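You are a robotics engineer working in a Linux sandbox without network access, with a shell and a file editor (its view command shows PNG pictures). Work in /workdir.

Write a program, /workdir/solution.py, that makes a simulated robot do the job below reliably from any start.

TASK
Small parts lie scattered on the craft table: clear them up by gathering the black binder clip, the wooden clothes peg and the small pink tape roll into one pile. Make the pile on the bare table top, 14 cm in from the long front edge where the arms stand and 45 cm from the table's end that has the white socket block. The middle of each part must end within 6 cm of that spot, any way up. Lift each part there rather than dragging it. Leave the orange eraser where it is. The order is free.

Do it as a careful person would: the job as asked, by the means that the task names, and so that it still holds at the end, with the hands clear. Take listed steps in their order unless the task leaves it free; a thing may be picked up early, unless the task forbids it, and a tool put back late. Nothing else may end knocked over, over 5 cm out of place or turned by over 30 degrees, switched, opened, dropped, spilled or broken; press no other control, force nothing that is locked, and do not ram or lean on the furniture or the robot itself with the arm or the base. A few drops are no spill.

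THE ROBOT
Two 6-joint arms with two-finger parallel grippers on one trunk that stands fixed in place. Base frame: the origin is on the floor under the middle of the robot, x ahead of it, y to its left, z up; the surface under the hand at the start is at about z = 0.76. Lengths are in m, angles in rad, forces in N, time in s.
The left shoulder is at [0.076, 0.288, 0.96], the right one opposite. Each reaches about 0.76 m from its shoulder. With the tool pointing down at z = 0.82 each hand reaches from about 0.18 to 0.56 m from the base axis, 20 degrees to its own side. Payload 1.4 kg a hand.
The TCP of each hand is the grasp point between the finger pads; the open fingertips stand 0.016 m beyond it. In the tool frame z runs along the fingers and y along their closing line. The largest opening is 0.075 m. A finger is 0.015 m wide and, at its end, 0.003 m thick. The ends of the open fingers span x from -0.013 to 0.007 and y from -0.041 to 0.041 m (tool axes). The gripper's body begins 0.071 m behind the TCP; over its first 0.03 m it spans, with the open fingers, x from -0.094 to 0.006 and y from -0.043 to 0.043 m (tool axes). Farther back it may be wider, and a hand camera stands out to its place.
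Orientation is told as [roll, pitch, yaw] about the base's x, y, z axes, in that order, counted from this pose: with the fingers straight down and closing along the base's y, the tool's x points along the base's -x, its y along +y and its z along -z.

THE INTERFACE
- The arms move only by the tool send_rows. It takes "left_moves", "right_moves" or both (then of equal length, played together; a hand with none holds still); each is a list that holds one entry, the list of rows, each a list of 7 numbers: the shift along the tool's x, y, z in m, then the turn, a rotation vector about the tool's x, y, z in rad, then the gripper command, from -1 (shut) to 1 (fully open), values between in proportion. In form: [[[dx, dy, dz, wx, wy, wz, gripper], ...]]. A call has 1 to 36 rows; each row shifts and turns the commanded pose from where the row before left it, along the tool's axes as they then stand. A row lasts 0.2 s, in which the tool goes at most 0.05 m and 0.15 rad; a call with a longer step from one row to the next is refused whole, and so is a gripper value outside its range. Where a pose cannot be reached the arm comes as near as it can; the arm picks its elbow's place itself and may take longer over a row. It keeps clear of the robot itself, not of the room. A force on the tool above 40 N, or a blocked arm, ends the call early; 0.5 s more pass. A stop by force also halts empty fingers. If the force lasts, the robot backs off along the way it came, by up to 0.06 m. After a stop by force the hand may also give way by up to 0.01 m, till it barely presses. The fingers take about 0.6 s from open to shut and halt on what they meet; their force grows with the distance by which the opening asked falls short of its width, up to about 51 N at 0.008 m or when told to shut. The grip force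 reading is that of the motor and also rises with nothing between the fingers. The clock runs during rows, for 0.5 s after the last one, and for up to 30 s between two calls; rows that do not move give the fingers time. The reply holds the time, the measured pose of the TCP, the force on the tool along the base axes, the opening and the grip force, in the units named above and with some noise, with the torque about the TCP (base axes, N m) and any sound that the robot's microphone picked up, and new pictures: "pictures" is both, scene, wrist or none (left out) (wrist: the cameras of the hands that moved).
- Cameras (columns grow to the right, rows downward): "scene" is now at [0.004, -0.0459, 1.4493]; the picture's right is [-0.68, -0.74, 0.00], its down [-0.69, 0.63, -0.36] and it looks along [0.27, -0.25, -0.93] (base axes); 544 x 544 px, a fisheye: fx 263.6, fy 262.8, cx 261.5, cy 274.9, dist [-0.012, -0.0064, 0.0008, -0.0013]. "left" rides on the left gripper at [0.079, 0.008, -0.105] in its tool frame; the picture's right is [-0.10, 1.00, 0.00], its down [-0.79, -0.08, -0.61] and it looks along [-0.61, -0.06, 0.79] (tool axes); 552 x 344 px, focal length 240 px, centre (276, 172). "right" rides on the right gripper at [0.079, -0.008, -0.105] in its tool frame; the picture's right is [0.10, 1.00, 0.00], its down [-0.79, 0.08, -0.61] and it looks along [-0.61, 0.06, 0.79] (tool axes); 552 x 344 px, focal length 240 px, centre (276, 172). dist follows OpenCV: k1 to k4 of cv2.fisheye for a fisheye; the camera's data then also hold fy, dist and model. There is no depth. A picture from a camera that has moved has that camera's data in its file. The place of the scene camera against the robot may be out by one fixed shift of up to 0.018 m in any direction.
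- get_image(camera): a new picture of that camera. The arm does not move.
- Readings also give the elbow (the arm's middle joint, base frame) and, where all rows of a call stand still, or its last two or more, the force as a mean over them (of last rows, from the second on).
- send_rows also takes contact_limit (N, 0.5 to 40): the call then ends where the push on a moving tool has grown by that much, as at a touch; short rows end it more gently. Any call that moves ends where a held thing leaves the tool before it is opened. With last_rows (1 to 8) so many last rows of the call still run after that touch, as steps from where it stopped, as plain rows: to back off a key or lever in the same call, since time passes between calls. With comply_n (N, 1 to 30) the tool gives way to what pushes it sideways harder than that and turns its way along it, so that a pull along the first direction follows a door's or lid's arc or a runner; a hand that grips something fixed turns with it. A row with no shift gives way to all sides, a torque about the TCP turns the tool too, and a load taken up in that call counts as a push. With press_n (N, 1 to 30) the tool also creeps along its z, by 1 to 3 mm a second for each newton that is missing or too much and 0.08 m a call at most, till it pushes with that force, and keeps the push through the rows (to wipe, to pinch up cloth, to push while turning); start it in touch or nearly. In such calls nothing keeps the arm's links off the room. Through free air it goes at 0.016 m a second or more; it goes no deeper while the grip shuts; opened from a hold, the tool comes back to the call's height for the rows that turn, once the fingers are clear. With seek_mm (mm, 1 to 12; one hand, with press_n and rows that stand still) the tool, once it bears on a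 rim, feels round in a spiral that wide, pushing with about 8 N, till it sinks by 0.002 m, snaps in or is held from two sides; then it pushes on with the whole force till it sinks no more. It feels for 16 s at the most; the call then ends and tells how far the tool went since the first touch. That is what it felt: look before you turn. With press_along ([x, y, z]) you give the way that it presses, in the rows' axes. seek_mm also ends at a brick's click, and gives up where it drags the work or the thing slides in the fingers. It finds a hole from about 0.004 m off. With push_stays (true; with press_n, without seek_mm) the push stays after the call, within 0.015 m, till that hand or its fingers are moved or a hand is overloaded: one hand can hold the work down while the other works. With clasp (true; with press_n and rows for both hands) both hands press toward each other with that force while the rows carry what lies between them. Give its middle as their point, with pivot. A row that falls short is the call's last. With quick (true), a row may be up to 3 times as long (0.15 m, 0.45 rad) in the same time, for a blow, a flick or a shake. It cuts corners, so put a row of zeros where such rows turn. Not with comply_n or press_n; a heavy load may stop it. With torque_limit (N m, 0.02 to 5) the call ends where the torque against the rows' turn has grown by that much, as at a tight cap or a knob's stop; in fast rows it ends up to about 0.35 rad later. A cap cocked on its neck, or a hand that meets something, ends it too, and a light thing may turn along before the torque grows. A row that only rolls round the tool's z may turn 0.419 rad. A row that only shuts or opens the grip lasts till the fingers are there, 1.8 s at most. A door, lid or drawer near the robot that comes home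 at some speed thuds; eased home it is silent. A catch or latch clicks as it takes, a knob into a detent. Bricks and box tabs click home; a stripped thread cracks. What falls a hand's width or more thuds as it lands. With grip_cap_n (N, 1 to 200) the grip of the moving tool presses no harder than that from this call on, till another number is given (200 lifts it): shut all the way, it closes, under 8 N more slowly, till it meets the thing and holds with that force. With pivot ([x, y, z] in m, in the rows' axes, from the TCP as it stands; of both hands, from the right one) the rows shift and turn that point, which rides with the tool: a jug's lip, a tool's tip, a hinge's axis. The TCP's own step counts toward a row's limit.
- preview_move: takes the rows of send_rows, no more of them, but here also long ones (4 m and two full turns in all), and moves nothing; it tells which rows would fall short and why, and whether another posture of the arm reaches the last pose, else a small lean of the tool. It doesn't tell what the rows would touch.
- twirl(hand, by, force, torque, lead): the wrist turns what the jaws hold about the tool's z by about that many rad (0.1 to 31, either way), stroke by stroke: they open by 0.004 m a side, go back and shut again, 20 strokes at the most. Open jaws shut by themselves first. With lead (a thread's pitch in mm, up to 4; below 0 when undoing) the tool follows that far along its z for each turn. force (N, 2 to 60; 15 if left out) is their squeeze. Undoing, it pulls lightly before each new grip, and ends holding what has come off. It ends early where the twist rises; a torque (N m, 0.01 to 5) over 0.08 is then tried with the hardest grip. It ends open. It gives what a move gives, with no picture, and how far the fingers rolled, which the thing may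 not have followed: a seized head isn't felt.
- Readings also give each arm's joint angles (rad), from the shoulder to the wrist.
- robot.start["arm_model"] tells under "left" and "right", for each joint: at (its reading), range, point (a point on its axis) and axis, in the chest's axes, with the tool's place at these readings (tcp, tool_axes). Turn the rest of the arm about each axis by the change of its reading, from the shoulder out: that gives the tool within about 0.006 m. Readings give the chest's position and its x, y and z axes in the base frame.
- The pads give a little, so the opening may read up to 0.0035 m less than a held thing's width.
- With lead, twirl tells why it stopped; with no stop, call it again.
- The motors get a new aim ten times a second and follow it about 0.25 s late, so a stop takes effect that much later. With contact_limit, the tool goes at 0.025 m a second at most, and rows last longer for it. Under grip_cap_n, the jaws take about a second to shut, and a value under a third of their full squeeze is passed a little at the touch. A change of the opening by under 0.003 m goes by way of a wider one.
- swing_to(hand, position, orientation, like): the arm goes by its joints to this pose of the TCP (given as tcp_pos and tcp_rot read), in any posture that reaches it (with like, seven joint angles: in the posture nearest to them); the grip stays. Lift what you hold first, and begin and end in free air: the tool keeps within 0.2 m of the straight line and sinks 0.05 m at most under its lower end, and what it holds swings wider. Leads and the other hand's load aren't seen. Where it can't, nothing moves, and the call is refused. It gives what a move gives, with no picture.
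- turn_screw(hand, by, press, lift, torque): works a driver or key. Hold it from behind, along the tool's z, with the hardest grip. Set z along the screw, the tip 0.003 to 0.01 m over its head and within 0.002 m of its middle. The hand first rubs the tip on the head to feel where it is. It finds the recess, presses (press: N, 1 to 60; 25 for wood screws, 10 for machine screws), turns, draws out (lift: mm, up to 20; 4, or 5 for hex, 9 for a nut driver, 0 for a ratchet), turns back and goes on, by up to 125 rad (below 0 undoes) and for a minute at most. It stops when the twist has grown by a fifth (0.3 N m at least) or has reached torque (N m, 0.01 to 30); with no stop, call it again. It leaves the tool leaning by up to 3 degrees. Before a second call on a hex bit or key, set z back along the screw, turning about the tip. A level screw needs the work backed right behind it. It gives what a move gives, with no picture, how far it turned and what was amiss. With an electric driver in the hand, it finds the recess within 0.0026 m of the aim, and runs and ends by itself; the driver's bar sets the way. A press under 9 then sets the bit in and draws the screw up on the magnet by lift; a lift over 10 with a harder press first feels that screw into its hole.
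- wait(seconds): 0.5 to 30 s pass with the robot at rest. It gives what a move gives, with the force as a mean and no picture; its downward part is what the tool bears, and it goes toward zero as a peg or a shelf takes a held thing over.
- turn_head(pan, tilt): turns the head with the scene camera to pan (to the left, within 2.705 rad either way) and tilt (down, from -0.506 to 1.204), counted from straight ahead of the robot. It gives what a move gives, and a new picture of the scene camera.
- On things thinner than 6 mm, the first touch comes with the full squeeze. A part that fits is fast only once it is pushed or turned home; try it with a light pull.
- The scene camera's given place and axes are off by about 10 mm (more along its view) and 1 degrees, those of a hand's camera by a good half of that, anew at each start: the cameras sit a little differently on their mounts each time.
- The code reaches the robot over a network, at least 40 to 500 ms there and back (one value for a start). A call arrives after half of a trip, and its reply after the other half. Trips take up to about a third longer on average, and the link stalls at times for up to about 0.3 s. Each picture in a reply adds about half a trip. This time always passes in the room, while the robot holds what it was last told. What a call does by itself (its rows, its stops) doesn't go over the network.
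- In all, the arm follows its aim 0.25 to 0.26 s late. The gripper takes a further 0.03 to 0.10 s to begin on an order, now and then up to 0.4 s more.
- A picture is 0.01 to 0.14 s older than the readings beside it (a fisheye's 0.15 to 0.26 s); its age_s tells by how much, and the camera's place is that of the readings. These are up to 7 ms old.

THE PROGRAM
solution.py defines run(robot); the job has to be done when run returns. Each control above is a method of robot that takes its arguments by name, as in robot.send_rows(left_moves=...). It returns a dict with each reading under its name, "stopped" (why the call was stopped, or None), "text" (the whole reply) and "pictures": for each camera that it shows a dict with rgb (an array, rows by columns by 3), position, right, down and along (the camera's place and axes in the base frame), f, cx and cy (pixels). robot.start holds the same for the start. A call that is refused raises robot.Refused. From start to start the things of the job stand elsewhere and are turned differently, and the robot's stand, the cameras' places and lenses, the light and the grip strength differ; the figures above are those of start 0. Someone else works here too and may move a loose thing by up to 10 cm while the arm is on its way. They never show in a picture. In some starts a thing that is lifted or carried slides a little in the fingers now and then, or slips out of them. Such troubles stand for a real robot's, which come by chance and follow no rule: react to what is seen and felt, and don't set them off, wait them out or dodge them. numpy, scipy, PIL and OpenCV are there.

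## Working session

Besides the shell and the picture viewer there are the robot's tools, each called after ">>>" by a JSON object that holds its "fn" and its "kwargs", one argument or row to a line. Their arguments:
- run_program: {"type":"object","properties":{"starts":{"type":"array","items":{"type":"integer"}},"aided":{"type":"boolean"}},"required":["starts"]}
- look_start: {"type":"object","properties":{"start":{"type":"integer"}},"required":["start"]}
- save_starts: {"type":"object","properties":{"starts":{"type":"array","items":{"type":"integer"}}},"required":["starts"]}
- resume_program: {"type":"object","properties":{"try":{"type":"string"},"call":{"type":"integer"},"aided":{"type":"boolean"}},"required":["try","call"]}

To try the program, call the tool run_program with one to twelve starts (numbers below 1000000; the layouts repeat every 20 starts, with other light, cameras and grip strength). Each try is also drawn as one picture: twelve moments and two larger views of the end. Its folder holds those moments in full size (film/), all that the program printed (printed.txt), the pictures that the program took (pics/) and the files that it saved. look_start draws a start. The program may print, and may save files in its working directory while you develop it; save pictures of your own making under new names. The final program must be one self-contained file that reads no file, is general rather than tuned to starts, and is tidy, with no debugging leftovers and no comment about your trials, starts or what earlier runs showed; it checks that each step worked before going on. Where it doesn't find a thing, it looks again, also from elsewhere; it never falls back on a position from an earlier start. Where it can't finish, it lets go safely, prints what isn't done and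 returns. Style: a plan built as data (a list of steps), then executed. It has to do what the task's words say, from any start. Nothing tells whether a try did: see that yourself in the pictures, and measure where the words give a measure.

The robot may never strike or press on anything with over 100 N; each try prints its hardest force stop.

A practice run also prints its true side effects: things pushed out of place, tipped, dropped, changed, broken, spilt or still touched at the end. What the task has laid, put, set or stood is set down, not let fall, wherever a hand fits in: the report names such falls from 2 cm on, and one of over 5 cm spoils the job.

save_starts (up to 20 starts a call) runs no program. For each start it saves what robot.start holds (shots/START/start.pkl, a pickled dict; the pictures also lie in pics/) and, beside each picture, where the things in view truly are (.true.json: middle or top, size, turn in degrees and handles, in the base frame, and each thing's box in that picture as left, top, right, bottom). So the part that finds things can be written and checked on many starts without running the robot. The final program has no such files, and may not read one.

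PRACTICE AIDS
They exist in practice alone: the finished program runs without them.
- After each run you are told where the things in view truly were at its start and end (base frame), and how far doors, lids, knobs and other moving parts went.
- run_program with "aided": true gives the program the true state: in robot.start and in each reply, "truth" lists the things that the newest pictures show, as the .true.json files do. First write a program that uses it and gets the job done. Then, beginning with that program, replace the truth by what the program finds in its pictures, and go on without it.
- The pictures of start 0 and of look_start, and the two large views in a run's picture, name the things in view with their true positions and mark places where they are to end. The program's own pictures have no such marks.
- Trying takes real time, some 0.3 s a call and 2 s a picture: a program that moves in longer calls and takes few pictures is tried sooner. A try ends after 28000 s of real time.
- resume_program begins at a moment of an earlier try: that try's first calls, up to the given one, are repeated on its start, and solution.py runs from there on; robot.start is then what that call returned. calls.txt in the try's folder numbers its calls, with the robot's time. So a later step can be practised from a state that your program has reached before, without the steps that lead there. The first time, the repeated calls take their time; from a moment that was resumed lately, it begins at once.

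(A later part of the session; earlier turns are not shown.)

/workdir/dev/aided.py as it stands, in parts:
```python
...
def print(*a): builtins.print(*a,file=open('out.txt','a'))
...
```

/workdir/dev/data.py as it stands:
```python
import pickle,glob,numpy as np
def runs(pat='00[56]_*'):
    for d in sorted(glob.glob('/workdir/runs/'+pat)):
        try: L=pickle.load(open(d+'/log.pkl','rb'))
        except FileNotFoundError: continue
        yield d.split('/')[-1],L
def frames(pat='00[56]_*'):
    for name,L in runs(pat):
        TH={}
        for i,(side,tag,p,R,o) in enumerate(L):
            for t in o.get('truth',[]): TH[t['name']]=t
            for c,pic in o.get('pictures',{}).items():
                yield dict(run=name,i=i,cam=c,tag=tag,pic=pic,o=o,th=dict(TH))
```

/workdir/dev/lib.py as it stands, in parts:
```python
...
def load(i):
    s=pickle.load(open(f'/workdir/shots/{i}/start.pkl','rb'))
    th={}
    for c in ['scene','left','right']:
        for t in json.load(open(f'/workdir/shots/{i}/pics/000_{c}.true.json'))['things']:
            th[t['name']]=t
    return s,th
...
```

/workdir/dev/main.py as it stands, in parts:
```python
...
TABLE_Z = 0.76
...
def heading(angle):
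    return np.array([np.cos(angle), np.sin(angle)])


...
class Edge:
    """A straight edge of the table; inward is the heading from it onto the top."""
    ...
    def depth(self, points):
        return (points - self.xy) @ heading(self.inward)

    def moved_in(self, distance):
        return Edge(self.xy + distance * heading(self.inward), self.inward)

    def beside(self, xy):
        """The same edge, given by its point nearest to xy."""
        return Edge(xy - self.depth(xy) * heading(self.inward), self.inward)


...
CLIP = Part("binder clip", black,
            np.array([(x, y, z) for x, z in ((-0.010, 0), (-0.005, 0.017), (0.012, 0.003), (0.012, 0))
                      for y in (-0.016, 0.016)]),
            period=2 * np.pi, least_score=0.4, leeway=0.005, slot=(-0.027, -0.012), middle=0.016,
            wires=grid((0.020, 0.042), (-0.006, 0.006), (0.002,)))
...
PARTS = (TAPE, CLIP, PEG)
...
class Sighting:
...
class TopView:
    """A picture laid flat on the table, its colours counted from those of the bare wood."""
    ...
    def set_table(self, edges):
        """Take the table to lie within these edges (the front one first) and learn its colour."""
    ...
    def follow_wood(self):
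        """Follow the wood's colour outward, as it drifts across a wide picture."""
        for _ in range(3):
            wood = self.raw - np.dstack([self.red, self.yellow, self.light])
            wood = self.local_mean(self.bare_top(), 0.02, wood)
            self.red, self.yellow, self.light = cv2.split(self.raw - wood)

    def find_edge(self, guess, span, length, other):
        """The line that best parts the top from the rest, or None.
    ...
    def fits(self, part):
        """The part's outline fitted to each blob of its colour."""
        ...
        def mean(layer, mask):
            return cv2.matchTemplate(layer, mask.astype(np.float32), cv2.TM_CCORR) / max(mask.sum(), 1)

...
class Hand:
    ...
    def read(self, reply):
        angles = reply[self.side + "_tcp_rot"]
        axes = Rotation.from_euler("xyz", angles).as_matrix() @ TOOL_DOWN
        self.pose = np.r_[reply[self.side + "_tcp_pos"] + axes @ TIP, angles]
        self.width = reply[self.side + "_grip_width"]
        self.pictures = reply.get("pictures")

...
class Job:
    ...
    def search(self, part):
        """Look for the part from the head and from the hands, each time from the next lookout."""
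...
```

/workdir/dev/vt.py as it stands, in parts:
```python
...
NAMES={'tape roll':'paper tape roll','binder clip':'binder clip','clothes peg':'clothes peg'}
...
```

>>> {"fn": "run_program", "kwargs": {
  "starts": [21,22,23,24,25,26,27,28,29,30,31,32],
  "aided": true
}}

```text
start 21: the program ran to its end; ended at 199 s after 106 calls; force stops 0; side effects: none; picture: runs/008_start21/film.png
truly, at the start (base frame, m): paper tape roll middle [0.621, -0.031, 0.767], turned -108.0 degrees; front table edge top [0.515, 0.4, 0.76], turned -90.0 degrees; binder clip middle [0.536, -0.27, 0.768], turned -137.0 degrees; clothes peg middle [0.455, 0.105, 0.764], turned 54.0 degrees; sponge middle [0.71, -0.17, 0.776]; eraser middle [0.595, 0.14, 0.765], turned -90.0 degrees; paint rag middle [0.715, -0.335, 0.762], its own corners [[0.645, -0.273, 0.76], [0.644, -0.28, 0.762], [0.648, -0.279, 0.764], [0.652, -0.275, 0.765]], 27% lying open; mixing saucer middle [0.725, -0.04, 0.768], turned -90.0 degrees
truly, at the end (base frame, m): paper tape roll middle [0.571, -0.022, 0.767], turned -138.0 degrees; front table edge top [0.515, 0.4, 0.76], turned -90.0 degrees; binder clip middle [0.512, -0.02, 0.768], turned -88.0 degrees; clothes peg middle [0.55, 0.027, 0.766], turned -29.0 degrees
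truly, parts that move: small spray bottle trigger turns from 0 (shut) to 20 (open) degrees: -0 at the start, -0 to -0 on the way, -0 at the end; heat tool switch slides from 0 (shut) to 12 (open) mm: 0 at the start, 0 to 0 on the way, 0 at the end
done: calibrate the hand cameras
done: find the table
done: measure the spot for the pile
done: lay the tape roll on the pile
done: lay the binder clip on the pile
done: lay the clothes peg on the pile
done: check the pile
done: take the hands clear
cpu 18 robot time 198.8 calls 106 views 26 goal [0.52 0.  ]

start 22: the program ran to its end; ended at 229 s after 119 calls; force stops 0; side effects: none; picture: runs/008_start22/film.png
truly, at the start (base frame, m): paper tape roll middle [0.514, -0.042, 0.767], turned -4.0 degrees; front table edge top [0.465, 0.45, 0.76], turned -90.0 degrees; binder clip middle [0.466, -0.133, 0.768], turned -74.0 degrees; clothes peg middle [0.341, 0.256, 0.764], turned -102.0 degrees; eraser middle [0.545, 0.19, 0.765], turned -90.0 degrees; brush cap middle [0.65, 0.143, 0.768], turned 10.0 degrees
truly, at the end (base frame, m): paper tape roll middle [0.506, 0.034, 0.767], turned -37.0 degrees; front table edge top [0.465, 0.45, 0.76], turned -90.0 degrees; binder clip middle [0.45, 0.035, 0.768], turned -94.0 degrees; clothes peg middle [0.479, 0.079, 0.764], turned -180.0 degrees; eraser middle [0.545, 0.19, 0.765], turned -90.0 degrees
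truly, parts that move: small spray bottle trigger turns from 0 (shut) to 20 (open) degrees: -0 at the start, -0 to -0 on the way, -0 at the end
done: calibrate the hand cameras
done: find the table
done: measure the spot for the pile
done: lay the tape roll on the pile
done: lay the binder clip on the pile
done: lay the clothes peg on the pile
done: check the pile
done: take the hands clear
cpu 20 robot time 228.8 calls 119 views 29 goal [0.47 0.05]

start 23: the program ran to its end; ended at 177 s after 100 calls; force stops 0; side effects: none; picture: runs/008_start23/film.png
truly, at the start (base frame, m): paper tape roll middle [0.487, -0.117, 0.767], turned 10.0 degrees; front table edge top [0.465, 0.4, 0.76], turned -90.0 degrees; binder clip middle [0.392, -0.18, 0.768], turned 54.0 degrees; clothes peg middle [0.35, 0.063, 0.764], turned -117.0 degrees; eraser middle [0.545, 0.14, 0.765], turned -90.0 degrees; brush cap middle [0.65, 0.093, 0.768], turned 10.0 degrees; sponge middle [0.66, -0.17, 0.776]; paint rag middle [0.665, -0.335, 0.762], its own corners [[0.595, -0.273, 0.76], [0.594, -0.28, 0.762], [0.598, -0.279, 0.764], [0.602, -0.275, 0.765]], 27% lying open; mixing saucer middle [0.675, -0.04, 0.768], turned -90.0 degrees
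truly, at the end (base frame, m): paper tape roll middle [0.492, -0.007, 0.767], turned -14.0 degrees; front table edge top [0.465, 0.4, 0.76], turned -90.0 degrees; binder clip middle [0.433, -0.01, 0.768], turned 95.0 degrees; clothes peg middle [0.472, 0.035, 0.764], turned -2.0 degrees; eraser middle [0.545, 0.14, 0.765], turned -90.0 degrees
truly, parts that move: small spray bottle trigger turns from 0 (shut) to 20 (open) degrees: -0 at the start, -0 to -0 on the way, -0 at the end
done: calibrate the hand cameras
done: find the table
done: measure the spot for the pile
done: lay the tape roll on the pile
done: lay the binder clip on the pile
done: lay the clothes peg on the pile
done: check the pile
done: take the hands clear
cpu 17 robot time 176.6 calls 100 views 25 goal [0.47 0.  ]

start 24: the program ran to its end; ended at 220 s after 115 calls; force stops 0; side effects: none; picture: runs/008_start24/film.png
truly, at the start (base frame, m): paper tape roll middle [0.553, -0.205, 0.767], turned 164.0 degrees; front table edge top [0.465, 0.35, 0.76], turned -90.0 degrees; binder clip middle [0.46, -0.28, 0.768], turned 23.0 degrees; clothes peg middle [0.456, 0.149, 0.764], turned -137.0 degrees; eraser middle [0.545, 0.09, 0.765], turned -90.0 degrees; sponge middle [0.66, -0.22, 0.776]; paint rag middle [0.665, -0.385, 0.762], its own corners [[0.595, -0.323, 0.76], [0.594, -0.33, 0.762], [0.598, -0.329, 0.764], [0.602, -0.325, 0.765]], 27% lying open; mixing saucer middle [0.675, -0.09, 0.768], turned -90.0 degrees; brush cap middle [0.65, 0.043, 0.768], turned 10.0 degrees
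truly, at the end (base frame, m): paper tape roll middle [0.509, -0.07, 0.767], turned 145.0 degrees; front table edge top [0.465, 0.35, 0.76], turned -90.0 degrees; binder clip middle [0.453, -0.074, 0.768], turned 91.0 degrees; clothes peg middle [0.489, -0.027, 0.764], turned -179.0 degrees; paint rag middle [0.665, -0.385, 0.762], its own corners [[0.595, -0.323, 0.76], [0.594, -0.33, 0.762], [0.598, -0.329, 0.764], [0.602, -0.325, 0.765]], 27% lying open
truly, parts that move: small spray bottle trigger turns from 0 (shut) to 20 (open) degrees: -0 at the start, -0 to -0 on the way, -0 at the end
done: calibrate the hand cameras
done: find the table
done: measure the spot for the pile
done: lay the tape roll on the pile
done: lay the binder clip on the pile
done: lay the clothes peg on the pile
done: check the pile
done: take the hands clear
cpu 19 robot time 219.8 calls 115 views 29 goal [ 0.47 -0.05]

start 25: the program ran to its end; ended at 172 s after 104 calls; force stops 0; side effects: none; picture: runs/008_start25/film.png
truly, at the start (base frame, m): paper tape roll middle [0.545, -0.154, 0.767], turned -41.0 degrees; front table edge top [0.465, 0.4, 0.76], turned -90.0 degrees; binder clip middle [0.441, -0.251, 0.768], turned -86.0 degrees; clothes peg middle [0.4, 0.197, 0.764], turned -14.0 degrees; eraser middle [0.545, 0.14, 0.765], turned -90.0 degrees; brush cap middle [0.65, 0.093, 0.768], turned 10.0 degrees
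truly, at the end (base frame, m): paper tape roll middle [0.51, -0.014, 0.767], turned -71.0 degrees; front table edge top [0.465, 0.4, 0.76], turned -90.0 degrees; binder clip middle [0.455, -0.015, 0.768], turned -89.0 degrees; clothes peg middle [0.489, 0.029, 0.764], turned -1.0 degrees; eraser middle [0.545, 0.14, 0.765], turned -90.0 degrees
truly, parts that move: small spray bottle trigger turns from 0 (shut) to 20 (open) degrees: -0 at the start, -0 to -0 on the way, -0 at the end; heat tool switch slides from 0 (shut) to 12 (open) mm: 0 at the start, 0 to 0 on the way, 0 at the end
done: calibrate the hand cameras
done: find the table
done: measure the spot for the pile
done: lay the tape roll on the pile
done: lay the binder clip on the pile
done: lay the clothes peg on the pile
done: check the pile
done: take the hands clear
cpu 18 robot time 172.1 calls 104 views 25 goal [0.47 0.  ]

start 26: the program ran to its end; ended at 267 s after 143 calls; force stops 0; side effects: none; picture: runs/008_start26/film.png
truly, at the start (base frame, m): paper tape roll middle [0.435, -0.119, 0.767], turned -19.0 degrees; front table edge top [0.465, 0.45, 0.76], turned -90.0 degrees; binder clip middle [0.383, -0.238, 0.768], turned -122.0 degrees; clothes peg middle [0.356, 0.128, 0.764], turned 37.0 degrees; eraser middle [0.545, 0.19, 0.765], turned -90.0 degrees; sponge middle [0.66, -0.12, 0.776]; paint rag middle [0.665, -0.285, 0.762], its own corners [[0.595, -0.223, 0.76], [0.594, -0.23, 0.762], [0.598, -0.229, 0.764], [0.602, -0.225, 0.765]], 27% lying open; brush cap middle [0.65, 0.143, 0.768], turned 10.0 degrees; mixing saucer middle [0.675, 0.01, 0.768], turned -90.0 degrees
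truly, at the end (base frame, m): paper tape roll middle [0.505, 0.026, 0.767], turned -43.0 degrees; front table edge top [0.465, 0.45, 0.76], turned -90.0 degrees; binder clip middle [0.431, 0.032, 0.768], turned -87.0 degrees; clothes peg middle [0.473, 0.077, 0.764], turned 3.0 degrees; eraser middle [0.545, 0.19, 0.765], turned -90.0 degrees
truly, parts that move: small spray bottle trigger turns from 0 (shut) to 20 (open) degrees: -0 at the start, -0 to -0 on the way, -0 at the end
done: calibrate the hand cameras
done: find the table
done: measure the spot for the pile
done: lay the tape roll on the pile
done: lay the binder clip on the pile
done: lay the clothes peg on the pile
done: check the pile
done: take the hands clear
cpu 26 robot time 267.1 calls 143 views 34 goal [0.47 0.05]

start 27: the program ran to its end; ended at 289 s after 159 calls; force stops 0; side effects: none; picture: runs/008_start27/film.png
truly, at the start (base frame, m): paper tape roll middle [0.563, -0.111, 0.767], turned -8.0 degrees; front table edge top [0.515, 0.45, 0.76], turned -90.0 degrees; binder clip middle [0.472, -0.181, 0.768], turned -122.0 degrees; clothes peg middle [0.499, 0.211, 0.764], turned -17.0 degrees; eraser middle [0.595, 0.19, 0.765], turned -90.0 degrees; sponge middle [0.71, -0.12, 0.776]
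truly, at the end (base frame, m): paper tape roll middle [0.563, 0.053, 0.767], turned 2.0 degrees; front table edge top [0.515, 0.45, 0.76], turned -90.0 degrees; binder clip middle [0.501, 0.049, 0.768], turned -87.0 degrees; clothes peg middle [0.529, 0.089, 0.764], turned 3.0 degrees
truly, parts that move: small spray bottle trigger turns from 0 (shut) to 20 (open) degrees: -0 at the start, -0 to -0 on the way, -0 at the end; heat tool switch slides from 0 (shut) to 12 (open) mm: 0 at the start, 0 to 0 on the way, 0 at the end
done: calibrate the hand cameras
done: find the table
done: measure the spot for the pile
done: lay the tape roll on the pile
done: lay the binder clip on the pile
done: lay the clothes peg on the pile
done: check the pile
done: take the hands clear
cpu 23 robot time 288.8 calls 159 views 34 goal [0.52 0.05]

start 28: the program ran to its end; ended at 179 s after 107 calls; force stops 0; side effects: none; picture: runs/008_start28/film.png
truly, at the start (base frame, m): paper tape roll middle [0.465, -0.1, 0.767], turned -102.0 degrees; front table edge top [0.465, 0.4, 0.76], turned -90.0 degrees; binder clip middle [0.393, -0.287, 0.768], turned 97.0 degrees; clothes peg middle [0.374, 0.144, 0.764], turned 167.0 degrees; eraser middle [0.545, 0.14, 0.765], turned -90.0 degrees; brush cap middle [0.65, 0.093, 0.768], turned 10.0 degrees; mixing saucer middle [0.675, -0.04, 0.768], turned -90.0 degrees; sponge middle [0.66, -0.17, 0.776]
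truly, at the end (base frame, m): paper tape roll middle [0.5, 0.004, 0.767], turned -127.0 degrees; front table edge top [0.465, 0.4, 0.76], turned -90.0 degrees; binder clip middle [0.44, 0.002, 0.768], turned 94.0 degrees; clothes peg middle [0.475, 0.049, 0.764], turned -179.0 degrees; eraser middle [0.545, 0.14, 0.765], turned -90.0 degrees
truly, parts that move: small spray bottle trigger turns from 0 (shut) to 20 (open) degrees: -0 at the start, -0 to -0 on the way, -0 at the end
done: calibrate the hand cameras
done: find the table
done: measure the spot for the pile
done: lay the tape roll on the pile
done: lay the binder clip on the pile
done: lay the clothes peg on the pile
done: check the pile
done: take the hands clear
cpu 18 robot time 178.5 calls 107 views 24 goal [0.47 0.  ]

start 29: the program ran to its end; ended at 183 s after 98 calls; force stops 0; side effects: none; picture: runs/008_start29/film.png
truly, at the start (base frame, m): paper tape roll middle [0.509, -0.157, 0.767], turned 29.0 degrees; front table edge top [0.465, 0.35, 0.76], turned -90.0 degrees; binder clip middle [0.467, -0.32, 0.768], turned -110.0 degrees; clothes peg middle [0.434, 0.052, 0.764], turned -87.0 degrees; eraser middle [0.545, 0.09, 0.765], turned -90.0 degrees; brush cap middle [0.65, 0.043, 0.768], turned 10.0 degrees; sponge middle [0.66, -0.22, 0.776]
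truly, at the end (base frame, m): paper tape roll middle [0.502, -0.054, 0.767], turned 10.0 degrees; front table edge top [0.465, 0.35, 0.76], turned -90.0 degrees; binder clip middle [0.442, -0.055, 0.768], turned -91.0 degrees; clothes peg middle [0.474, -0.007, 0.764], turned 1.0 degrees; paint rag middle [0.665, -0.385, 0.762], its own corners [[0.595, -0.323, 0.76], [0.594, -0.33, 0.762], [0.598, -0.329, 0.764], [0.602, -0.325, 0.765]], 27% lying open
truly, parts that move: small spray bottle trigger turns from 0 (shut) to 20 (open) degrees: -0 at the start, -0 to -0 on the way, -0 at the end
done: calibrate the hand cameras
done: find the table
done: measure the spot for the pile
done: lay the tape roll on the pile
done: lay the binder clip on the pile
done: lay the clothes peg on the pile
done: check the pile
done: take the hands clear
cpu 19 robot time 183.3 calls 98 views 24 goal [ 0.47 -0.05]

start 30: the program ran to its end; ended at 172 s after 96 calls; force stops 0; side effects: none; picture: runs/008_start30/film.png
truly, at the start (base frame, m): paper tape roll middle [0.517, -0.164, 0.767], turned 104.0 degrees; front table edge top [0.465, 0.4, 0.76], turned -90.0 degrees; binder clip middle [0.387, -0.241, 0.768], turned -15.0 degrees; clothes peg middle [0.493, 0.165, 0.764], turned -90.0 degrees; eraser middle [0.545, 0.14, 0.765], turned -90.0 degrees; sponge middle [0.66, -0.17, 0.776]; paint rag middle [0.665, -0.335, 0.762], its own corners [[0.595, -0.273, 0.76], [0.594, -0.28, 0.762], [0.598, -0.279, 0.764], [0.602, -0.275, 0.765]], 27% lying open; mixing saucer middle [0.675, -0.04, 0.768], turned -90.0 degrees
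truly, at the end (base frame, m): paper tape roll middle [0.501, -0.022, 0.767], turned 71.0 degrees; front table edge top [0.465, 0.4, 0.76], turned -90.0 degrees; binder clip middle [0.446, -0.023, 0.768], turned -90.0 degrees; clothes peg middle [0.48, 0.023, 0.764], turned 0.0 degrees; eraser middle [0.545, 0.14, 0.765], turned -90.0 degrees
truly, parts that move: small spray bottle trigger turns from 0 (shut) to 20 (open) degrees: -0 at the start, -0 to -0 on the way, -0 at the end; heat tool switch slides from 0 (shut) to 12 (open) mm: 0 at the start, 0 to 0 on the way, 0 at the end
done: calibrate the hand cameras
done: find the table
done: measure the spot for the pile
done: lay the tape roll on the pile
done: lay the binder clip on the pile
done: lay the clothes peg on the pile
done: check the pile
done: take the hands clear
cpu 18 robot time 172.2 calls 96 views 23 goal [0.47 0.  ]

start 31: the program ran to its end; ended at 255 s after 131 calls; force stops 0; side effects: none; picture: runs/008_start31/film.png
truly, at the start (base frame, m): paper tape roll middle [0.523, -0.055, 0.767], turned 36.0 degrees; front table edge top [0.415, 0.4, 0.76], turned -90.0 degrees; binder clip middle [0.426, -0.19, 0.768], turned 30.0 degrees; clothes peg middle [0.408, 0.271, 0.764], turned -109.0 degrees; eraser middle [0.495, 0.14, 0.765], turned -90.0 degrees; brush cap middle [0.6, 0.093, 0.768], turned 10.0 degrees; sponge middle [0.61, -0.17, 0.776]; mixing saucer middle [0.625, -0.04, 0.768], turned -90.0 degrees; water brush middle [0.662, 0.322, 0.769], turned -89.0 degrees; scrap paper middle [0.741, 0.158, 0.763], its own corners [[0.64, 0.237, 0.763], [0.627, 0.098, 0.763], [0.843, 0.079, 0.763], [0.855, 0.218, 0.763]], 100% lying open; paint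 rag middle [0.615, -0.335, 0.762], its own corners [[0.545, -0.273, 0.76], [0.544, -0.28, 0.762], [0.548, -0.279, 0.764], [0.552, -0.275, 0.765]], 27% lying open
truly, at the end (base frame, m): paper tape roll middle [0.452, -0.044, 0.767], turned 5.0 degrees; front table edge top [0.415, 0.4, 0.76], turned -90.0 degrees; binder clip middle [0.393, -0.053, 0.768], turned 90.0 degrees; clothes peg middle [0.418, 0.001, 0.764], turned -178.0 degrees; paint rag middle [0.615, -0.335, 0.762], its own corners [[0.545, -0.273, 0.76], [0.544, -0.28, 0.762], [0.548, -0.279, 0.764], [0.552, -0.275, 0.765]], 27% lying open; eraser middle [0.495, 0.14, 0.765], turned -90.0 degrees
truly, parts that move: small spray bottle trigger turns from 0 (shut) to 20 (open) degrees: -0 at the start, -0 to -0 on the way, -0 at the end
done: calibrate the hand cameras
done: find the table
done: measure the spot for the pile
done: lay the tape roll on the pile
done: lay the binder clip on the pile
done: lay the clothes peg on the pile
done: check the pile
done: take the hands clear
cpu 26 robot time 254.6 calls 131 views 31 goal [0.42 0.  ]

start 32: the program ran to its end; ended at 190 s after 95 calls; force stops 0; side effects: none; picture: runs/008_start32/film.png
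truly, at the start (base frame, m): paper tape roll middle [0.511, -0.093, 0.767], turned 115.0 degrees; front table edge top [0.465, 0.4, 0.76], turned -90.0 degrees; binder clip middle [0.381, -0.127, 0.768], turned 119.0 degrees; clothes peg middle [0.481, 0.122, 0.764], turned -78.0 degrees; eraser middle [0.545, 0.14, 0.765], turned -90.0 degrees; sponge middle [0.66, -0.17, 0.776]; brush cap middle [0.65, 0.093, 0.768], turned 10.0 degrees; mixing saucer middle [0.675, -0.04, 0.768], turned -90.0 degrees
truly, at the end (base frame, m): paper tape roll middle [0.504, -0.01, 0.767], turned 92.0 degrees; front table edge top [0.465, 0.4, 0.76], turned -90.0 degrees; binder clip middle [0.439, -0.013, 0.768], turned 78.0 degrees; clothes peg middle [0.479, 0.026, 0.764], turned -2.0 degrees; eraser middle [0.545, 0.14, 0.765], turned -90.0 degrees
truly, parts that move: small spray bottle trigger turns from 0 (shut) to 20 (open) degrees: -0 at the start, -0 to -0 on the way, -0 at the end
done: calibrate the hand cameras
done: find the table
done: measure the spot for the pile
done: lay the tape roll on the pile
done: lay the binder clip on the pile
done: lay the clothes peg on the pile
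done: check the pile
done: take the hands clear
cpu 17 robot time 190.3 calls 95 views 22 goal [0.47 0.  ]
```

```bash
cd /workdir; cat > dev/res.py <<'E'
import pickle,sys,glob,re,numpy as np
np.set_printoptions(precision=0,suppress=True,linewidth=200)
N=('paper tape roll','binder clip','clothes peg');A=[]
for d in sorted(sum((glob.glob('/workdir/runs/'+p) for p in sys.argv[1:]),[])):
    L,V=pickle.load(open(d+'/log2.pkl','rb'));TH={}
    for n,kw,o in L:
        for t in o.get('truth',[]): TH[t['name']]=t
    g=np.array(TH['front table edge']['top'][:2])+(0.005,-0.4)
    P=np.array([TH[n]['centre'][:2] for n in N])-g;txt=open(d+'/out.txt').read()
    m=re.search(r"< measure_spot -> (\w+) \('spot', array\(\[(.*?)\]",txt);s=np.array([float(x) for x in m.group(2).split(',')])-g
    print(d[14:],m.group(1),'spot err',s*1000,'parts',*(P*1000),'r',np.linalg.norm(P,axis=1)*1000,'carries',txt.count('> carry'),'straddles',txt.count('> straddle'),'slips',txt.count('left the tool;')//2,'search',txt.count('> search'),'t',L[-1][2]['time'])
    A.append(np.r_[s,P.ravel()]*1000)
print('mean',np.mean(A,0),'sd',np.std(A,0))
E
python dev/res.py '008_*'; grep -v "find_edge.*0.06 0" runs/008_start31/out.txt | cut -c1-190 | sed -n '9,75p'
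```

```text
008_start21 True spot err [ 6. -2.] parts [ 51. -22.] [ -8. -20.] [30. 27.] r [56. 22. 40.] carries 3 straddles 3 slips 0 search 1 t 198.8
008_start22 True spot err [2. 1.] parts [ 36. -16.] [-20. -15.] [ 9. 29.] r [39. 25. 30.] carries 4 straddles 4 slips 1 search 1 t 228.8
008_start23 True spot err [-8.  2.] parts [22. -7.] [-37. -10.] [ 2. 35.] r [23. 38. 35.] carries 3 straddles 3 slips 0 search 1 t 176.6
008_start24 True spot err [ 5. -5.] parts [ 39. -20.] [-17. -24.] [19. 23.] r [44. 29. 30.] carries 3 straddles 3 slips 0 search 2 t 219.8
008_start25 True spot err [ 3. -1.] parts [ 40. -14.] [-15. -15.] [19. 29.] r [42. 21. 35.] carries 3 straddles 3 slips 0 search 1 t 172.1
008_start26 True spot err [ 3. -4.] parts [ 35. -24.] [-39. -18.] [ 3. 27.] r [42. 43. 27.] carries 4 straddles 4 slips 0 search 2 t 267.1
008_start27 True spot err [5. 6.] parts [43.  3.] [-19.  -1.] [ 9. 39.] r [43. 19. 40.] carries 5 straddles 5 slips 0 search 1 t 288.8
008_start28 True spot err [7. 7.] parts [30.  4.] [-30.   2.] [ 5. 49.] r [30. 30. 49.] carries 3 straddles 4 slips 0 search 1 t 178.5
008_start29 True spot err [5. 7.] parts [32. -4.] [-28.  -5.] [ 4. 43.] r [32. 28. 43.] carries 3 straddles 3 slips 0 search 1 t 183.3
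008_start30 True spot err [ 5. -4.] parts [ 31. -22.] [-24. -23.] [10. 23.] r [38. 33. 25.] carries 3 straddles 3 slips 0 search 1 t 172.2
008_start31 True spot err [  4. -15.] parts [ 32. -44.] [-27. -53.] [-2.  1.] r [54. 59.  2.] carries 4 straddles 4 slips 0 search 1 t 254.6
008_start32 True spot err [5. 1.] parts [ 34. -10.] [-31. -13.] [ 9. 26.] r [35. 34. 28.] carries 3 straddles 3 slips 0 search 1 t 190.3
mean [  3.  -1.  35. -15. -25. -16.  10.  29.] sd [ 4.  6.  7. 13.  9. 14.  9. 12.]
  25.2     calibrate -> True [-0.008  0.003  0.007]
  25.2 > find_table
  30.0     hover [ 0.27 -0.42] 0.2 -> True ('right', array([ 0.269, -0.419,  0.961]), array([-0., -0.,  0.]))
  30.0     view 0
  30.0     find_edge <edge [0.33 0.  ] 0.0> 0.13 0.35 <edge [ 0.  -0.3] 90.0> -> <edge [0.276 0.047] 0.5> 
  30.0     find_edge <edge [ 0.38 -0.45] 90.5> 0.15 0.1 <edge [0.276 0.047] 0.5> -> <edge [ 0.39  -0.446] 90.0> 
  30.0 < find_table -> True ('spot', array([0.416, 0.005]), 'goal', array([0.42, 0.  ]))
  30.0 > measure_spot
  32.9     hover [ 0.4   -0.445] 0.05 -> True ('right', array([ 0.397, -0.447,  0.814]), array([-0., -0.,  0.]))
  34.1     view 1
  34.1     find_edge <edge [ 0.397 -0.445] 90.5> 0.08 0.08 <edge [0.276 0.047] 0.5> -> <edge [ 0.403 -0.46 ] 91.5> 
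  35.5     hover [ 0.4  -0.46] 0.05 -> True ('right', array([ 0.4  , -0.459,  0.813]), array([-0., -1.,  0.]))
  36.7     view 2
  36.7     find_edge <edge [ 0.4  -0.46] 90.5> 0.08 0.08 <edge [0.276 0.047] 0.5> -> <edge [ 0.407 -0.465] 91.5> 
  40.4     hover [ 0.307 -0.066] 0.05 -> True ('right', array([ 0.306, -0.065,  0.812]), array([1., 0., 1.]))
  41.5     view 3
  41.5     find_edge <edge [ 0.277 -0.065] 0.5> 0.08 0.08 <edge [ 0.4   -0.465] 90.5> -> <edge [ 0.285 -0.065] 1.0> 
  41.5 < measure_spot -> True ('spot', array([ 0.424, -0.015]), 'goal', array([0.42, 0.  ]))
  41.5 > gather tape roll
  41.5 > line_up tape roll
  41.5 > search tape roll
  45.2     hover [ 0.27 -0.42] 0.2 -> True ('right', array([ 0.268, -0.42 ,  0.96 ]), array([-1., -0.,  0.]))
  45.2     view 4
  45.2     find tape roll <tape roll [ 0.52  -0.055] 0 s0.32> true <tape roll [ 0.523 -0.055] 36 s0.00> err [-3. -0.]
  45.2     find binder clip <binder clip [ 0.432 -0.205] 315 s0.59> true <binder clip [ 0.434 -0.204] 120 s0.00> err [-2. -1.]
  45.2     find clothes peg <clothes peg [0.4   0.265] 71 s0.57> true <clothes peg [0.408 0.271] -109 s0.00> err [-8. -6.]
  45.2 < search tape roll -> True 
  51.2     hover [ 0.522 -0.054] 0.07 0.488777268081367 [ 0.    -0.262] 0.073 -> True ('right', array([ 0.521, -0.058,  0.831]), array([ -0., -15.,  28.]))
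  52.4     view 5
  52.4     find tape roll <tape roll [ 0.541 -0.031] 0 s0.39> true <tape roll [ 0.523 -0.055] 36 s0.00> err [18. 24.]
  54.6     hover [ 0.543 -0.03 ] 0.07 0.5099728700635132 [ 0.    -0.349] 0.073 -> True ('right', array([ 0.545, -0.033,  0.834]), array([ -0., -21.,  29.]))
  55.8     view 6
  55.8     find tape roll <tape roll [ 0.542 -0.03 ] 0 s0.36> true <tape roll [ 0.523 -0.055] 36 s0.00> err [19. 25.]
  55.8 < line_up tape roll -> <right [ 0.544 -0.029  0.76 ] [  0. -20.  29.] o0.073> 
  55.8 > straddle tape roll <right [ 0.544 -0.029  0.76 ] [  0. -20.  29.] o0.073>
  59.7     view 7
  59.7     find tape roll <tape roll [ 0.538 -0.03 ] 0 s0.30> true <tape roll [ 0.523 -0.055] 36 s0.00> err [15. 25.]
  65.5     touch_down -> True ('right', array([ 0.537, -0.032,  0.771]), 'aim', array([ 0.537, -0.028]), 0.075)
  66.7     view 8
  66.7     find tape roll <tape roll [ 0.525 -0.037] 0 s0.57> true <tape roll [ 0.523 -0.055] 36 s0.00> err [ 2. 18.]
  74.0     touch_down -> True ('right', array([ 0.528, -0.036,  0.771]), 'aim', array([ 0.527, -0.032]), 0.075)
  75.2     view 9
  75.2     find tape roll <tape roll [ 0.525 -0.038] 0 s0.52> true <tape roll [ 0.523 -0.055] 36 s0.00> err [ 2. 17.]
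  75.2 < straddle tape roll <right [ 0.544 -0.029  0.76 ] [  0. -20.  29.] o0.073> -> <tape roll [-0.004 -0.   ] 0 s0.00> 
  75.2 > carry <tape roll [-0.004 -0.   ] 0 s0.00>
  82.7 > look_at_pile
  84.0     view 10
  84.0     find tape roll <tape roll [ 0.446 -0.077] 0 s0.40> true <tape roll [ 0.42  -0.093] 6 s0.00> err [26. 16.]
  84.0     find binder clip <binder clip [ 0.441 -0.184] 122 s0.59> true <binder clip [ 0.434 -0.204] 120 s0.00> err [ 7. 20.]
  84.0     find clothes peg None true <clothes peg [0.408 0.271] -109 s0.00> err None
  84.0 < look_at_pile -> .. [0. 0.]
  91.2     touch_down -> True ('right', array([ 0.458, -0.027,  0.774]), 'aim', array([ 0.455, -0.027]), 0.0413)
  92.6 < carry <tape roll [-0.004 -0.   ] 0 s0.00> -> None 
  94.2 > piled [ 0.454 -0.027]
  95.9     hover [ 0.454 -0.027] 0.055 -> True ('right', array([ 0.452, -0.028,  0.815]), array([-0., -5.,  1.]))
  95.9 > look_at_pile
  97.1     view 11
  97.1     find tape roll <tape roll [ 0.456 -0.029] 0 s0.82> true <tape roll [ 0.452 -0.044] 5 s0.00> err [ 4. 15.]
  97.1     find binder clip None true <binder clip [ 0.434 -0.204] 120 s0.00> err None
  97.1     find clothes peg None true <clothes peg [0.408 0.271] -109 s0.00> err None
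  97.1 < look_at_pile -> .. [ 0.002 -0.002]
  97.1 < piled [ 0.454 -0.027] -> .. ['tape roll']
  97.1 < gather tape roll -> True 
  97.1 > gather binder clip
  97.1 > line_up binder clip
 101.7     hover [ 0.432 -0.205] 0.07 -0.7853981633974483 [0. 0.] 0.062 -> True ('right', array([ 0.432, -0.206,  0.826]), array([ -1.,   0., -45.]))
 103.4     view 12
```

```bash
cd /workdir/dev; cat > sc.py <<'E'
import sys,glob,pickle
from main import *
import vt
from multiprocessing import Pool
cv2.setNumThreads(1)
np.set_printoptions(precision=0,suppress=True,linewidth=200)
def truth(th,part):
    t=th[vt.NAMES[part.name]];c=np.array(t['centre'][:2]);y=np.radians(t['yaw'])
    if part is CLIP: y+=np.pi/2;c=c-0.016*heading(y)
    return Sighting(part,c,y)
def scenes():
    F=[(f['run'],f['pic'],f['th']) for f in vt.frames() if f['tag']=='scene' and f['i']==3]
    for d in sorted(glob.glob('/workdir/runs/008*')):
        V=pickle.load(open(d+'/log2.pkl','rb'))[1];F.append((d[14:],V[0]['pic'],V[0]['th']))
    return F
def one(a):
    run,pic,th=a;g=np.array(th['front table edge']['top'][:2])+(0.005,-0.4);c=g-(0.14,0.45)
    wr=[Edge(np.array([0.40, 0.0]), 0.0), Edge(np.array([0.0, -0.3]), np.pi / 2)]
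    v=TopView(pic,(0.45,-0.15),(0.32,0.55),0.002,TABLE_Z,wr);v.follow_wood()
    fr=v.find_edge(Edge(np.array([0.33, 0.0]), 0.0), 0.13, 0.35, wr[1])
    en=v.find_edge(Edge(fr.beside((0.33,-0.45)).moved_in(0.1).xy,fr.inward+np.pi/2),0.15,0.1,fr)
    v.set_table([fr.moved_in(.004),en.moved_in(.004)]);v.follow_wood();o=[]
    for p in PARTS:
        s=max(v.fits(p),key=lambda s:s.score,default=None);T=truth(th,p)
        o.append((np.array([fr.depth(s.xy),Edge(en.xy,fr.inward+np.pi/2).depth(s.xy)])-(T.xy-c))*1000 if s else np.full(2,np.nan))
        o.append(((T.xy-c)*100).round())
    return run,o,np.degrees([fr.inward,en.inward-np.pi/2])
if __name__=='__main__':
    R=Pool(2).map(one,scenes())
    for run,o,a in R: print('%-12s'%run,'clip',o[2],'at',o[3],'tape',o[0],'at',o[1],'peg',o[4],'at',o[5],a.round(1).tolist())
    A=np.array([np.r_[o[2],o[0],o[4]] for _,o,_ in R]);np.set_printoptions(precision=1);print(np.nanmean(A,0),np.nanstd(A,0))
E
python sc.py
```

```text
005_start1   clip [11.  2.] at [15. 19.] tape [13.  8.] at [24. 42.] peg [ 8. 14.] at [ 8. 56.] [0.5, -0.5]
005_start2   clip [ 4. -1.] at [12. 26.] tape [4. 3.] at [18. 36.] peg [-2. -0.] at [ 1. 66.] [-1.0, -1.0]
005_start3   clip [7. 1.] at [ 7. 26.] tape [7. 1.] at [16. 33.] peg [ 2. -1.] at [ 2. 51.] [0.0, -0.5]
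005_start9   clip [-2. -7.] at [12. 19.] tape [-1. -9.] at [18. 34.] peg [ -2. -10.] at [10. 55.] [0.0, -0.5]
006_start10  clip [11. -0.] at [ 5. 19.] tape [12.  1.] at [19. 29.] peg [8. 2.] at [16. 62.] [1.0, 0.0]
006_start11  clip [-2. -8.] at [15. 25.] tape [ 1. -9.] at [24. 40.] peg [ -2. -13.] at [13. 72.] [0.0, -2.0]
006_start12  clip [5. 2.] at [ 6. 33.] tape [ 5. -3.] at [18. 36.] peg [ 3. -4.] at [15. 57.] [0.0, -2.0]
006_start14  clip [ 3. -0.] at [ 4. 29.] tape [3. 0.] at [24. 42.] peg [1. 0.] at [16. 71.] [0.5, 0.0]
006_start18  clip [ -0. -16.] at [ 6. 30.] tape [ -6. -19.] at [25. 40.] peg [ -5. -26.] at [19. 69.] [0.0, -0.5]
006_start19  clip [12. -5.] at [13. 17.] tape [12.  0.] at [23. 33.] peg [8. 3.] at [ 1. 54.] [1.5, 0.5]
006_start20  clip [10. -3.] at [ 4. 23.] tape [12. -0.] at [16. 34.] peg [10.  8.] at [ 2. 67.] [-0.5, 0.0]
006_start4   clip [ 1. -5.] at [14. 21.] tape [-1. -5.] at [22. 30.] peg [ -6. -13.] at [13. 65.] [-1.0, -1.0]
006_start5   clip [12. -3.] at [10. 20.] tape [15.  0.] at [22. 30.] peg [9. 5.] at [ 7. 65.] [-1.5, -1.5]
006_start6   clip [ 5. -2.] at [ 4. 17.] tape [6. 0.] at [10. 28.] peg [1. 2.] at [ 3. 53.] [-0.5, 0.0]
006_start7   clip [ 5. -0.] at [ 8. 23.] tape [8. 1.] at [18. 29.] peg [5. 7.] at [12. 61.] [-0.5, -2.5]
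006_start8   clip [ 4. -1.] at [ 8. 16.] tape [6. 1.] at [14. 35.] peg [3. 5.] at [ 4. 59.] [1.0, 0.5]
008_start21  clip [10.  5.] at [15. 19.] tape [10. 10.] at [24. 42.] peg [ 5. 15.] at [ 8. 56.] [1.0, -1.0]
008_start22  clip [ 7. -7.] at [12. 26.] tape [ 5. -5.] at [18. 36.] peg [  3. -12.] at [ 1. 66.] [1.0, 1.0]
008_start23  clip [11. -4.] at [ 7. 26.] tape [ 6. -6.] at [16. 33.] peg [ 8. -9.] at [ 2. 51.] [-0.5, -1.0]
008_start24  clip [-1. -5.] at [14. 21.] tape [-0. -5.] at [22. 30.] peg [ -3. -11.] at [13. 65.] [1.0, 0.0]
008_start25  clip [7. 2.] at [10. 20.] tape [7. 2.] at [22. 30.] peg [4. 7.] at [ 7. 65.] [0.0, -0.5]
008_start26  clip [7. 3.] at [ 4. 17.] tape [7. 5.] at [10. 28.] peg [ 2. 10.] at [ 3. 53.] [1.0, -0.5]
008_start27  clip [-2. -9.] at [ 8. 23.] tape [ -5. -11.] at [18. 29.] peg [ -1. -21.] at [12. 61.] [0.0, -1.0]
008_start28  clip [ 3. -5.] at [ 8. 16.] tape [ 5. -2.] at [14. 35.] peg [ 0. -2.] at [ 4. 59.] [0.0, -0.5]
008_start29  clip [-2. -3.] at [12. 19.] tape [-4. -8.] at [18. 34.] peg [ -4. -10.] at [10. 55.] [-1.0, -2.0]
008_start30  clip [11. -2.] at [ 5. 19.] tape [14. -0.] at [19. 29.] peg [8. 2.] at [16. 62.] [-1.0, -2.0]
008_start31  clip [ 0. -7.] at [15. 25.] tape [ 1. -7.] at [24. 40.] peg [ 0. -8.] at [13. 72.] [0.5, 0.0]
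008_start32  clip [7. 3.] at [ 6. 33.] tape [9. 7.] at [18. 36.] peg [ 5. 10.] at [15. 57.] [0.0, -0.5]
[ 5.1 -2.7  5.4 -1.7  2.4 -1.7] [ 4.7  4.5  5.7  6.1  4.5 10. ]
```

```bash
cd /workdir; f(){ grep -v "find_edge\|    view\|> look_at\|> piled\|> line_up\|> straddle\|None true\|hover \[ *0.27" runs/$1/out.txt | sed -e 's/array//g; s/ s0.00//g; s/binder //g; s/clothes //g; s/ roll//g' | awk -v a=$2 -v b=$3 '$1>=a && $1<=b' | cut -c1-150; }; echo 21; f 008_start21 75 200; echo 27; f 008_start27 45 170
```

```text
21
  76.0     find tape <tape [ 0.618 -0.026] 0 s0.34> true <tape [ 0.621 -0.031] -108> err [-3.  5.]
  76.0 < straddle tape <right [ 0.641 -0.01   0.76 ] [  0. -40.  27.] o0.073> -> <tape [-0.008 -0.   ] 0> 
  76.0 > carry <tape [-0.008 -0.   ] 0>
  84.4     find tape <tape [ 0.591 -0.071] 0 s0.16> true <tape [ 0.532 -0.074] -136> err [59.  3.]
  84.4 < look_at_pile -> .. [0. 0.]
  91.0     touch_down -> True ('right', ([ 0.567, -0.011,  0.772]), 'aim', ([ 0.561, -0.013]), 0.0416)
  92.1 < carry <tape [-0.008 -0.   ] 0> -> None 
  95.0     hover [ 0.559 -0.011] 0.055 -> True ('right', ([ 0.557, -0.01 ,  0.821]), ([  0., -31.,   1.]))
  96.1     find tape <tape [ 0.569 -0.014] 0 s0.73> true <tape [ 0.566 -0.019] -137> err [3. 5.]
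  96.1 < look_at_pile -> .. [ 0.011 -0.003]
  96.1 < piled [ 0.559 -0.011] -> .. ['tape']
  96.1 < gather tape -> True 
  96.1 > gather clip
  99.8     hover [ 0.532 -0.287] 0.07 -0.8203047484373351 [ 0.    -0.349] 0.062 -> True ('right', ([ 0.529, -0.288,  0.822]), ([ -1., -20., -46.]))
 100.9     find clip <clip [ 0.53  -0.261] 309 s0.74> true <clip [ 0.525 -0.258] -47> err [ 5. -3.]
 102.8     hover [ 0.532 -0.263] 0.07 -0.8901179185171074 [ 0.    -0.349] 0.062 -> True ('right', ([ 0.529, -0.265,  0.83 ]), ([  0., -20., -51.]))
 103.9     find clip <clip [ 0.53  -0.259] 311 s0.77> true <clip [ 0.525 -0.258] -47> err [ 5. -1.]
 103.9 < line_up clip -> <right [ 0.532 -0.261  0.76 ] [  0. -20. -49.] o0.062> 
 107.4     find clip <clip [ 0.528 -0.258] 311 s0.73> true <clip [ 0.525 -0.258] -47> err [3. 1.]
 113.1     touch_down -> True ('right', ([ 0.53 , -0.259,  0.764]), 'aim', ([ 0.527, -0.256]), 0.0617)
 114.2     find clip <clip [ 0.531 -0.26 ] 311 s0.62> true <clip [ 0.525 -0.258] -47> err [ 6. -1.]
 114.2 < straddle clip <right [ 0.532 -0.261  0.76 ] [  0. -20. -49.] o0.062> -> <clip [0.001 0.   ] 0> 
 114.2 > carry <clip [0.001 0.   ] 0>
 123.3     find tape <tape [ 0.574 -0.011] 0 s0.36> true <tape [ 0.566 -0.019] -137> err [8. 8.]
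 123.3 < look_at_pile -> .. [ 0.015 -0.001]
 130.2     touch_down -> True ('right', ([ 0.497, -0.013,  0.766]), 'aim', ([ 0.497, -0.015]), 0.0317)
 131.6 < carry <clip [0.001 0.   ] 0> -> None 
 134.5     hover [ 0.484 -0.013] 0.055 -> True ('right', ([ 0.482, -0.011,  0.819]), ([  0., -11.,   1.]))
 135.6     find tape <tape [ 0.571 -0.015] 0 s0.52> true <tape [ 0.566 -0.019] -137> err [5. 4.]
 135.6     find clip <clip [ 0.503 -0.016] 2 s0.77> true <clip [ 0.496 -0.021] 2> err [7. 4.]
 135.6     find peg <peg [0.447 0.083] 54 s0.38> true <peg [0.455 0.105] 54> err [ -8. -22.]
 135.6 < look_at_pile -> .. [ 0.016 -0.004]
 135.6 < piled [ 0.484 -0.013] -> .. ['tape', 'clip']
 135.6 < gather clip -> True 
 135.6 > gather peg
 144.5     hover [0.448 0.084] 0.07 0.9424777960769374 [ 0.    -0.349] 0.041999999999999996 -> True ('left', ([0.445, 0.087, 0.834]), ([ -1., -20.,  5
 145.7     find peg <peg [0.46  0.107] 56 s0.64> true <peg [0.455 0.105] 54> err [5. 2.]
 147.6     hover [0.461 0.109] 0.07 0.9773843811168242 [ 0.    -0.349] 0.041999999999999996 -> True ('left', ([0.459, 0.11 , 0.833]), ([ -1., -20.,  5
 148.7     find peg <peg [0.462 0.109] 56 s0.65> true <peg [0.455 0.105] 54> err [7. 4.]
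 148.7 < line_up peg -> <left [0.463 0.11  0.76 ] [  0. -20.  56.] o0.042> 
 152.3     find peg <peg [0.46  0.108] 56 s0.67> true <peg [0.455 0.105] 54> err [5. 3.]
 158.0     touch_down -> True ('left', ([0.463, 0.109, 0.762]), 'aim', ([0.461, 0.112]), 0.0417)
 159.1     find peg <peg [0.457 0.105] 56 s0.64> true <peg [0.455 0.105] 54> err [2. 0.]
 159.1 < straddle peg <left [0.463 0.11  0.76 ] [  0. -20.  56.] o0.042> -> <peg [-0.007  0.   ] 0> 
 159.1 > carry <peg [-0.007  0.   ] 0>
 168.3     find tape <tape [ 0.576 -0.021] 0 s0.60> true <tape [ 0.566 -0.019] -137> err [10. -2.]
 168.3     find clip <clip [ 0.507 -0.027] 4 s0.79> true <clip [ 0.496 -0.021] 2> err [11. -7.]
 168.3     find peg <peg [0.562 0.054] 21 s0.33> true <peg [0.521 0.063] -1> err [41. -9.]
 168.3 < look_at_pile -> .. [ 0.02  -0.012]
 176.2     touch_down -> True ('left', ([0.553, 0.012, 0.779]), 'aim', ([0.551, 0.011]), 0.0115)
 178.2 < carry <peg [-0.007  0.   ] 0> -> None 
 181.7     hover [0.527 0.027] 0.055 -> True ('left', ([0.526, 0.029, 0.805]), ([  1., -19.,   1.]))
 182.8     find tape <tape [ 0.569 -0.022] 0 s0.54> true <tape [ 0.571 -0.022] -138> err [-2. -0.]
 182.8     find clip <clip [ 0.5   -0.024] 6 s0.89> true <clip [ 0.496 -0.021] 2> err [ 4. -4.]
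 182.8     find peg <peg [0.547 0.025] 156 s0.54> true <peg [0.55  0.027] -29> err [-3. -2.]
 182.8 < look_at_pile -> .. [ 0.016 -0.011]
 182.8 < piled [0.527 0.027] -> .. ['tape', 'clip', 'peg']
 182.8 < gather peg -> True 
 182.8 > check_pile
 192.4     hover [ 0.526 -0.002] 0.055 -> True ('right', ([ 0.53 , -0.003,  0.819]), ([  1., -21.,   1.]))
 193.6     find tape <tape [ 0.577 -0.015] 0 s0.58> true <tape [ 0.571 -0.022] -138> err [6. 7.]
 193.6     find clip <clip [ 0.503 -0.013] 2 s0.94> true <clip [ 0.496 -0.021] 2> err [7. 8.]
 193.6     find peg <peg [0.557 0.034] 150 s0.65> true <peg [0.55  0.027] -29> err [7. 7.]
 193.6 < look_at_pile -> .. [ 0.019 -0.002]
 193.6 < piled [ 0.526 -0.002] -> .. ['tape', 'clip', 'peg']
 193.6 < check_pile -> True 
27
  47.9     hover [ 0.558 -0.108] 0.07 0.36763558982437006 [ 0.    -0.698] 0.073 -> True ('right', ([ 0.551, -0.114,  0.831]), ([  0., -40.,  21.]))
  49.0     find tape <tape [ 0.551 -0.119] 0 s0.47> true <tape [ 0.563 -0.111] -8> err [-12.  -8.]
  49.0 < line_up tape -> <right [ 0.556 -0.117  0.76 ] [  0. -40.  20.] o0.073> 
  52.5     find tape <tape [ 0.549 -0.121] 0 s0.29> true <tape [ 0.563 -0.111] -8> err [-14. -10.]
  60.6     touch_down -> True ('right', ([ 0.557, -0.119,  0.75 ]), 'aim', ([ 0.556, -0.121]), 0.0751)
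  61.7     find tape <tape [ 0.553 -0.123] 0 s0.19> true <tape [ 0.563 -0.111] -8> err [-10. -12.]
  61.7 < straddle tape <right [ 0.556 -0.117  0.76 ] [  0. -40.  20.] o0.073> -> <tape [-0.005 -0.   ] 0> 
  61.7 > carry <tape [-0.005 -0.   ] 0>
  69.1 < carry <tape [-0.005 -0.   ] 0> -> None 
  72.8     hover [ 0.555 -0.119] 0.07 0.35106875993786835 [ 0.    -0.698] 0.073 -> True ('right', ([ 0.551, -0.123,  0.823]), ([ -1., -39.,  20.]))
  73.9     find tape <tape [ 0.574 -0.109] 0 s0.44> true <tape [ 0.578 -0.105] 21> err [-4. -4.]
  77.4     hover [ 0.576 -0.105] 0.07 1.1409904119096914 [ 0.    -0.698] 0.073 -> True ('right', ([ 0.574, -0.104,  0.834]), ([ -0., -40.,  65.]))
  78.5     find tape <tape [ 0.574 -0.103] 0 s0.63> true <tape [ 0.578 -0.105] 21> err [-4.  2.]
  81.7     hover [ 0.579 -0.102] 0.07 0.36536805418836055 [ 0.    -0.698] 0.073 -> True ('right', ([ 0.577, -0.104,  0.824]), ([  0., -39.,  21.]))
  82.8     find tape <tape [ 0.577 -0.107] 0 s0.61> true <tape [ 0.578 -0.105] 21> err [-1. -2.]
  82.8 < line_up tape -> <right [ 0.582 -0.105  0.76 ] [  0. -40.  20.] o0.073> 
  86.6     find tape <tape [ 0.579 -0.109] 0 s0.49> true <tape [ 0.578 -0.105] 21> err [ 1. -4.]
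  95.8     touch_down -> True ('right', ([ 0.585, -0.107,  0.75 ]), 'aim', ([ 0.584, -0.107]), 0.0729)
  96.9     find tape <tape [ 0.574 -0.114] 0 s0.17> true <tape [ 0.578 -0.105] 21> err [-4. -9.]
 103.4     touch_down -> True ('right', ([ 0.577, -0.112,  0.757]), 'aim', ([ 0.577, -0.113]), 0.0729)
 104.5     find tape <tape [ 0.559 -0.122] 0 s0.16> true <tape [ 0.578 -0.105] 21> err [-19. -17.]
 113.7     touch_down -> True ('right', ([ 0.564, -0.12 ,  0.75 ]), 'aim', ([ 0.564, -0.121]), 0.0733)
 114.9     find tape <tape [ 0.566 -0.118] 0 s0.20> true <tape [ 0.578 -0.105] 21> err [-12. -13.]
 114.9 < straddle tape <right [ 0.582 -0.105  0.76 ] [  0. -40.  20.] o0.073> -> <tape [0.003 0.   ] 0> 
 114.9 > carry <tape [0.003 0.   ] 0>
 122.2 < carry <tape [0.003 0.   ] 0> -> None 
 125.9     hover [ 0.569 -0.117] 0.07 0.34576542506156355 [ 0.    -0.698] 0.073 -> True ('right', ([ 0.566, -0.122,  0.821]), ([ -0., -39.,  20.]))
 127.1     find tape <tape [ 0.581 -0.108] 0 s0.47> true <tape [ 0.584 -0.104] 22> err [-3. -4.]
 130.8     hover [ 0.582 -0.103] 0.07 1.4009857039744946 [ 0.    -0.698] 0.073 -> True ('right', ([ 0.586, -0.102,  0.841]), ([ -2., -40.,  81.]))
 132.0     find tape <tape [ 0.579 -0.098] 0 s0.49> true <tape [ 0.584 -0.104] 22> err [-5.  6.]
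 135.8     hover [ 0.584 -0.096] 0.07 0.37206002892178336 [ 0.    -0.698] 0.073 -> True ('right', ([ 0.58 , -0.098,  0.824]), ([  0., -39.,  22.]))
 136.9     find tape <tape [ 0.582 -0.106] 0 s0.60> true <tape [ 0.584 -0.104] 22> err [-2. -2.]
 136.9 < line_up tape -> <right [ 0.587 -0.105  0.76 ] [  0. -40.  20.] o0.073> 
 140.6     find tape <tape [ 0.585 -0.109] 0 s0.46> true <tape [ 0.584 -0.104] 22> err [ 1. -5.]
 149.7     touch_down -> True ('right', ([ 0.59 , -0.11 ,  0.751]), 'aim', ([ 0.588, -0.111]), 0.073)
 150.9     find tape <tape [ 0.577 -0.115] 0 s0.18> true <tape [ 0.584 -0.104] 22> err [ -7. -11.]
 160.9     touch_down -> True ('right', ([ 0.582, -0.113,  0.75 ]), 'aim', ([ 0.58 , -0.114]), 0.073)
 162.0     find tape <tape [ 0.576 -0.115] 0 s0.17> true <tape [ 0.584 -0.104] 22> err [ -8. -11.]
 162.0 < straddle tape <right [ 0.587 -0.105  0.76 ] [  0. -40.  20.] o0.073> -> <tape [-0.006  0.   ] 0> 
 162.0 > carry <tape [-0.006  0.   ] 0>
```

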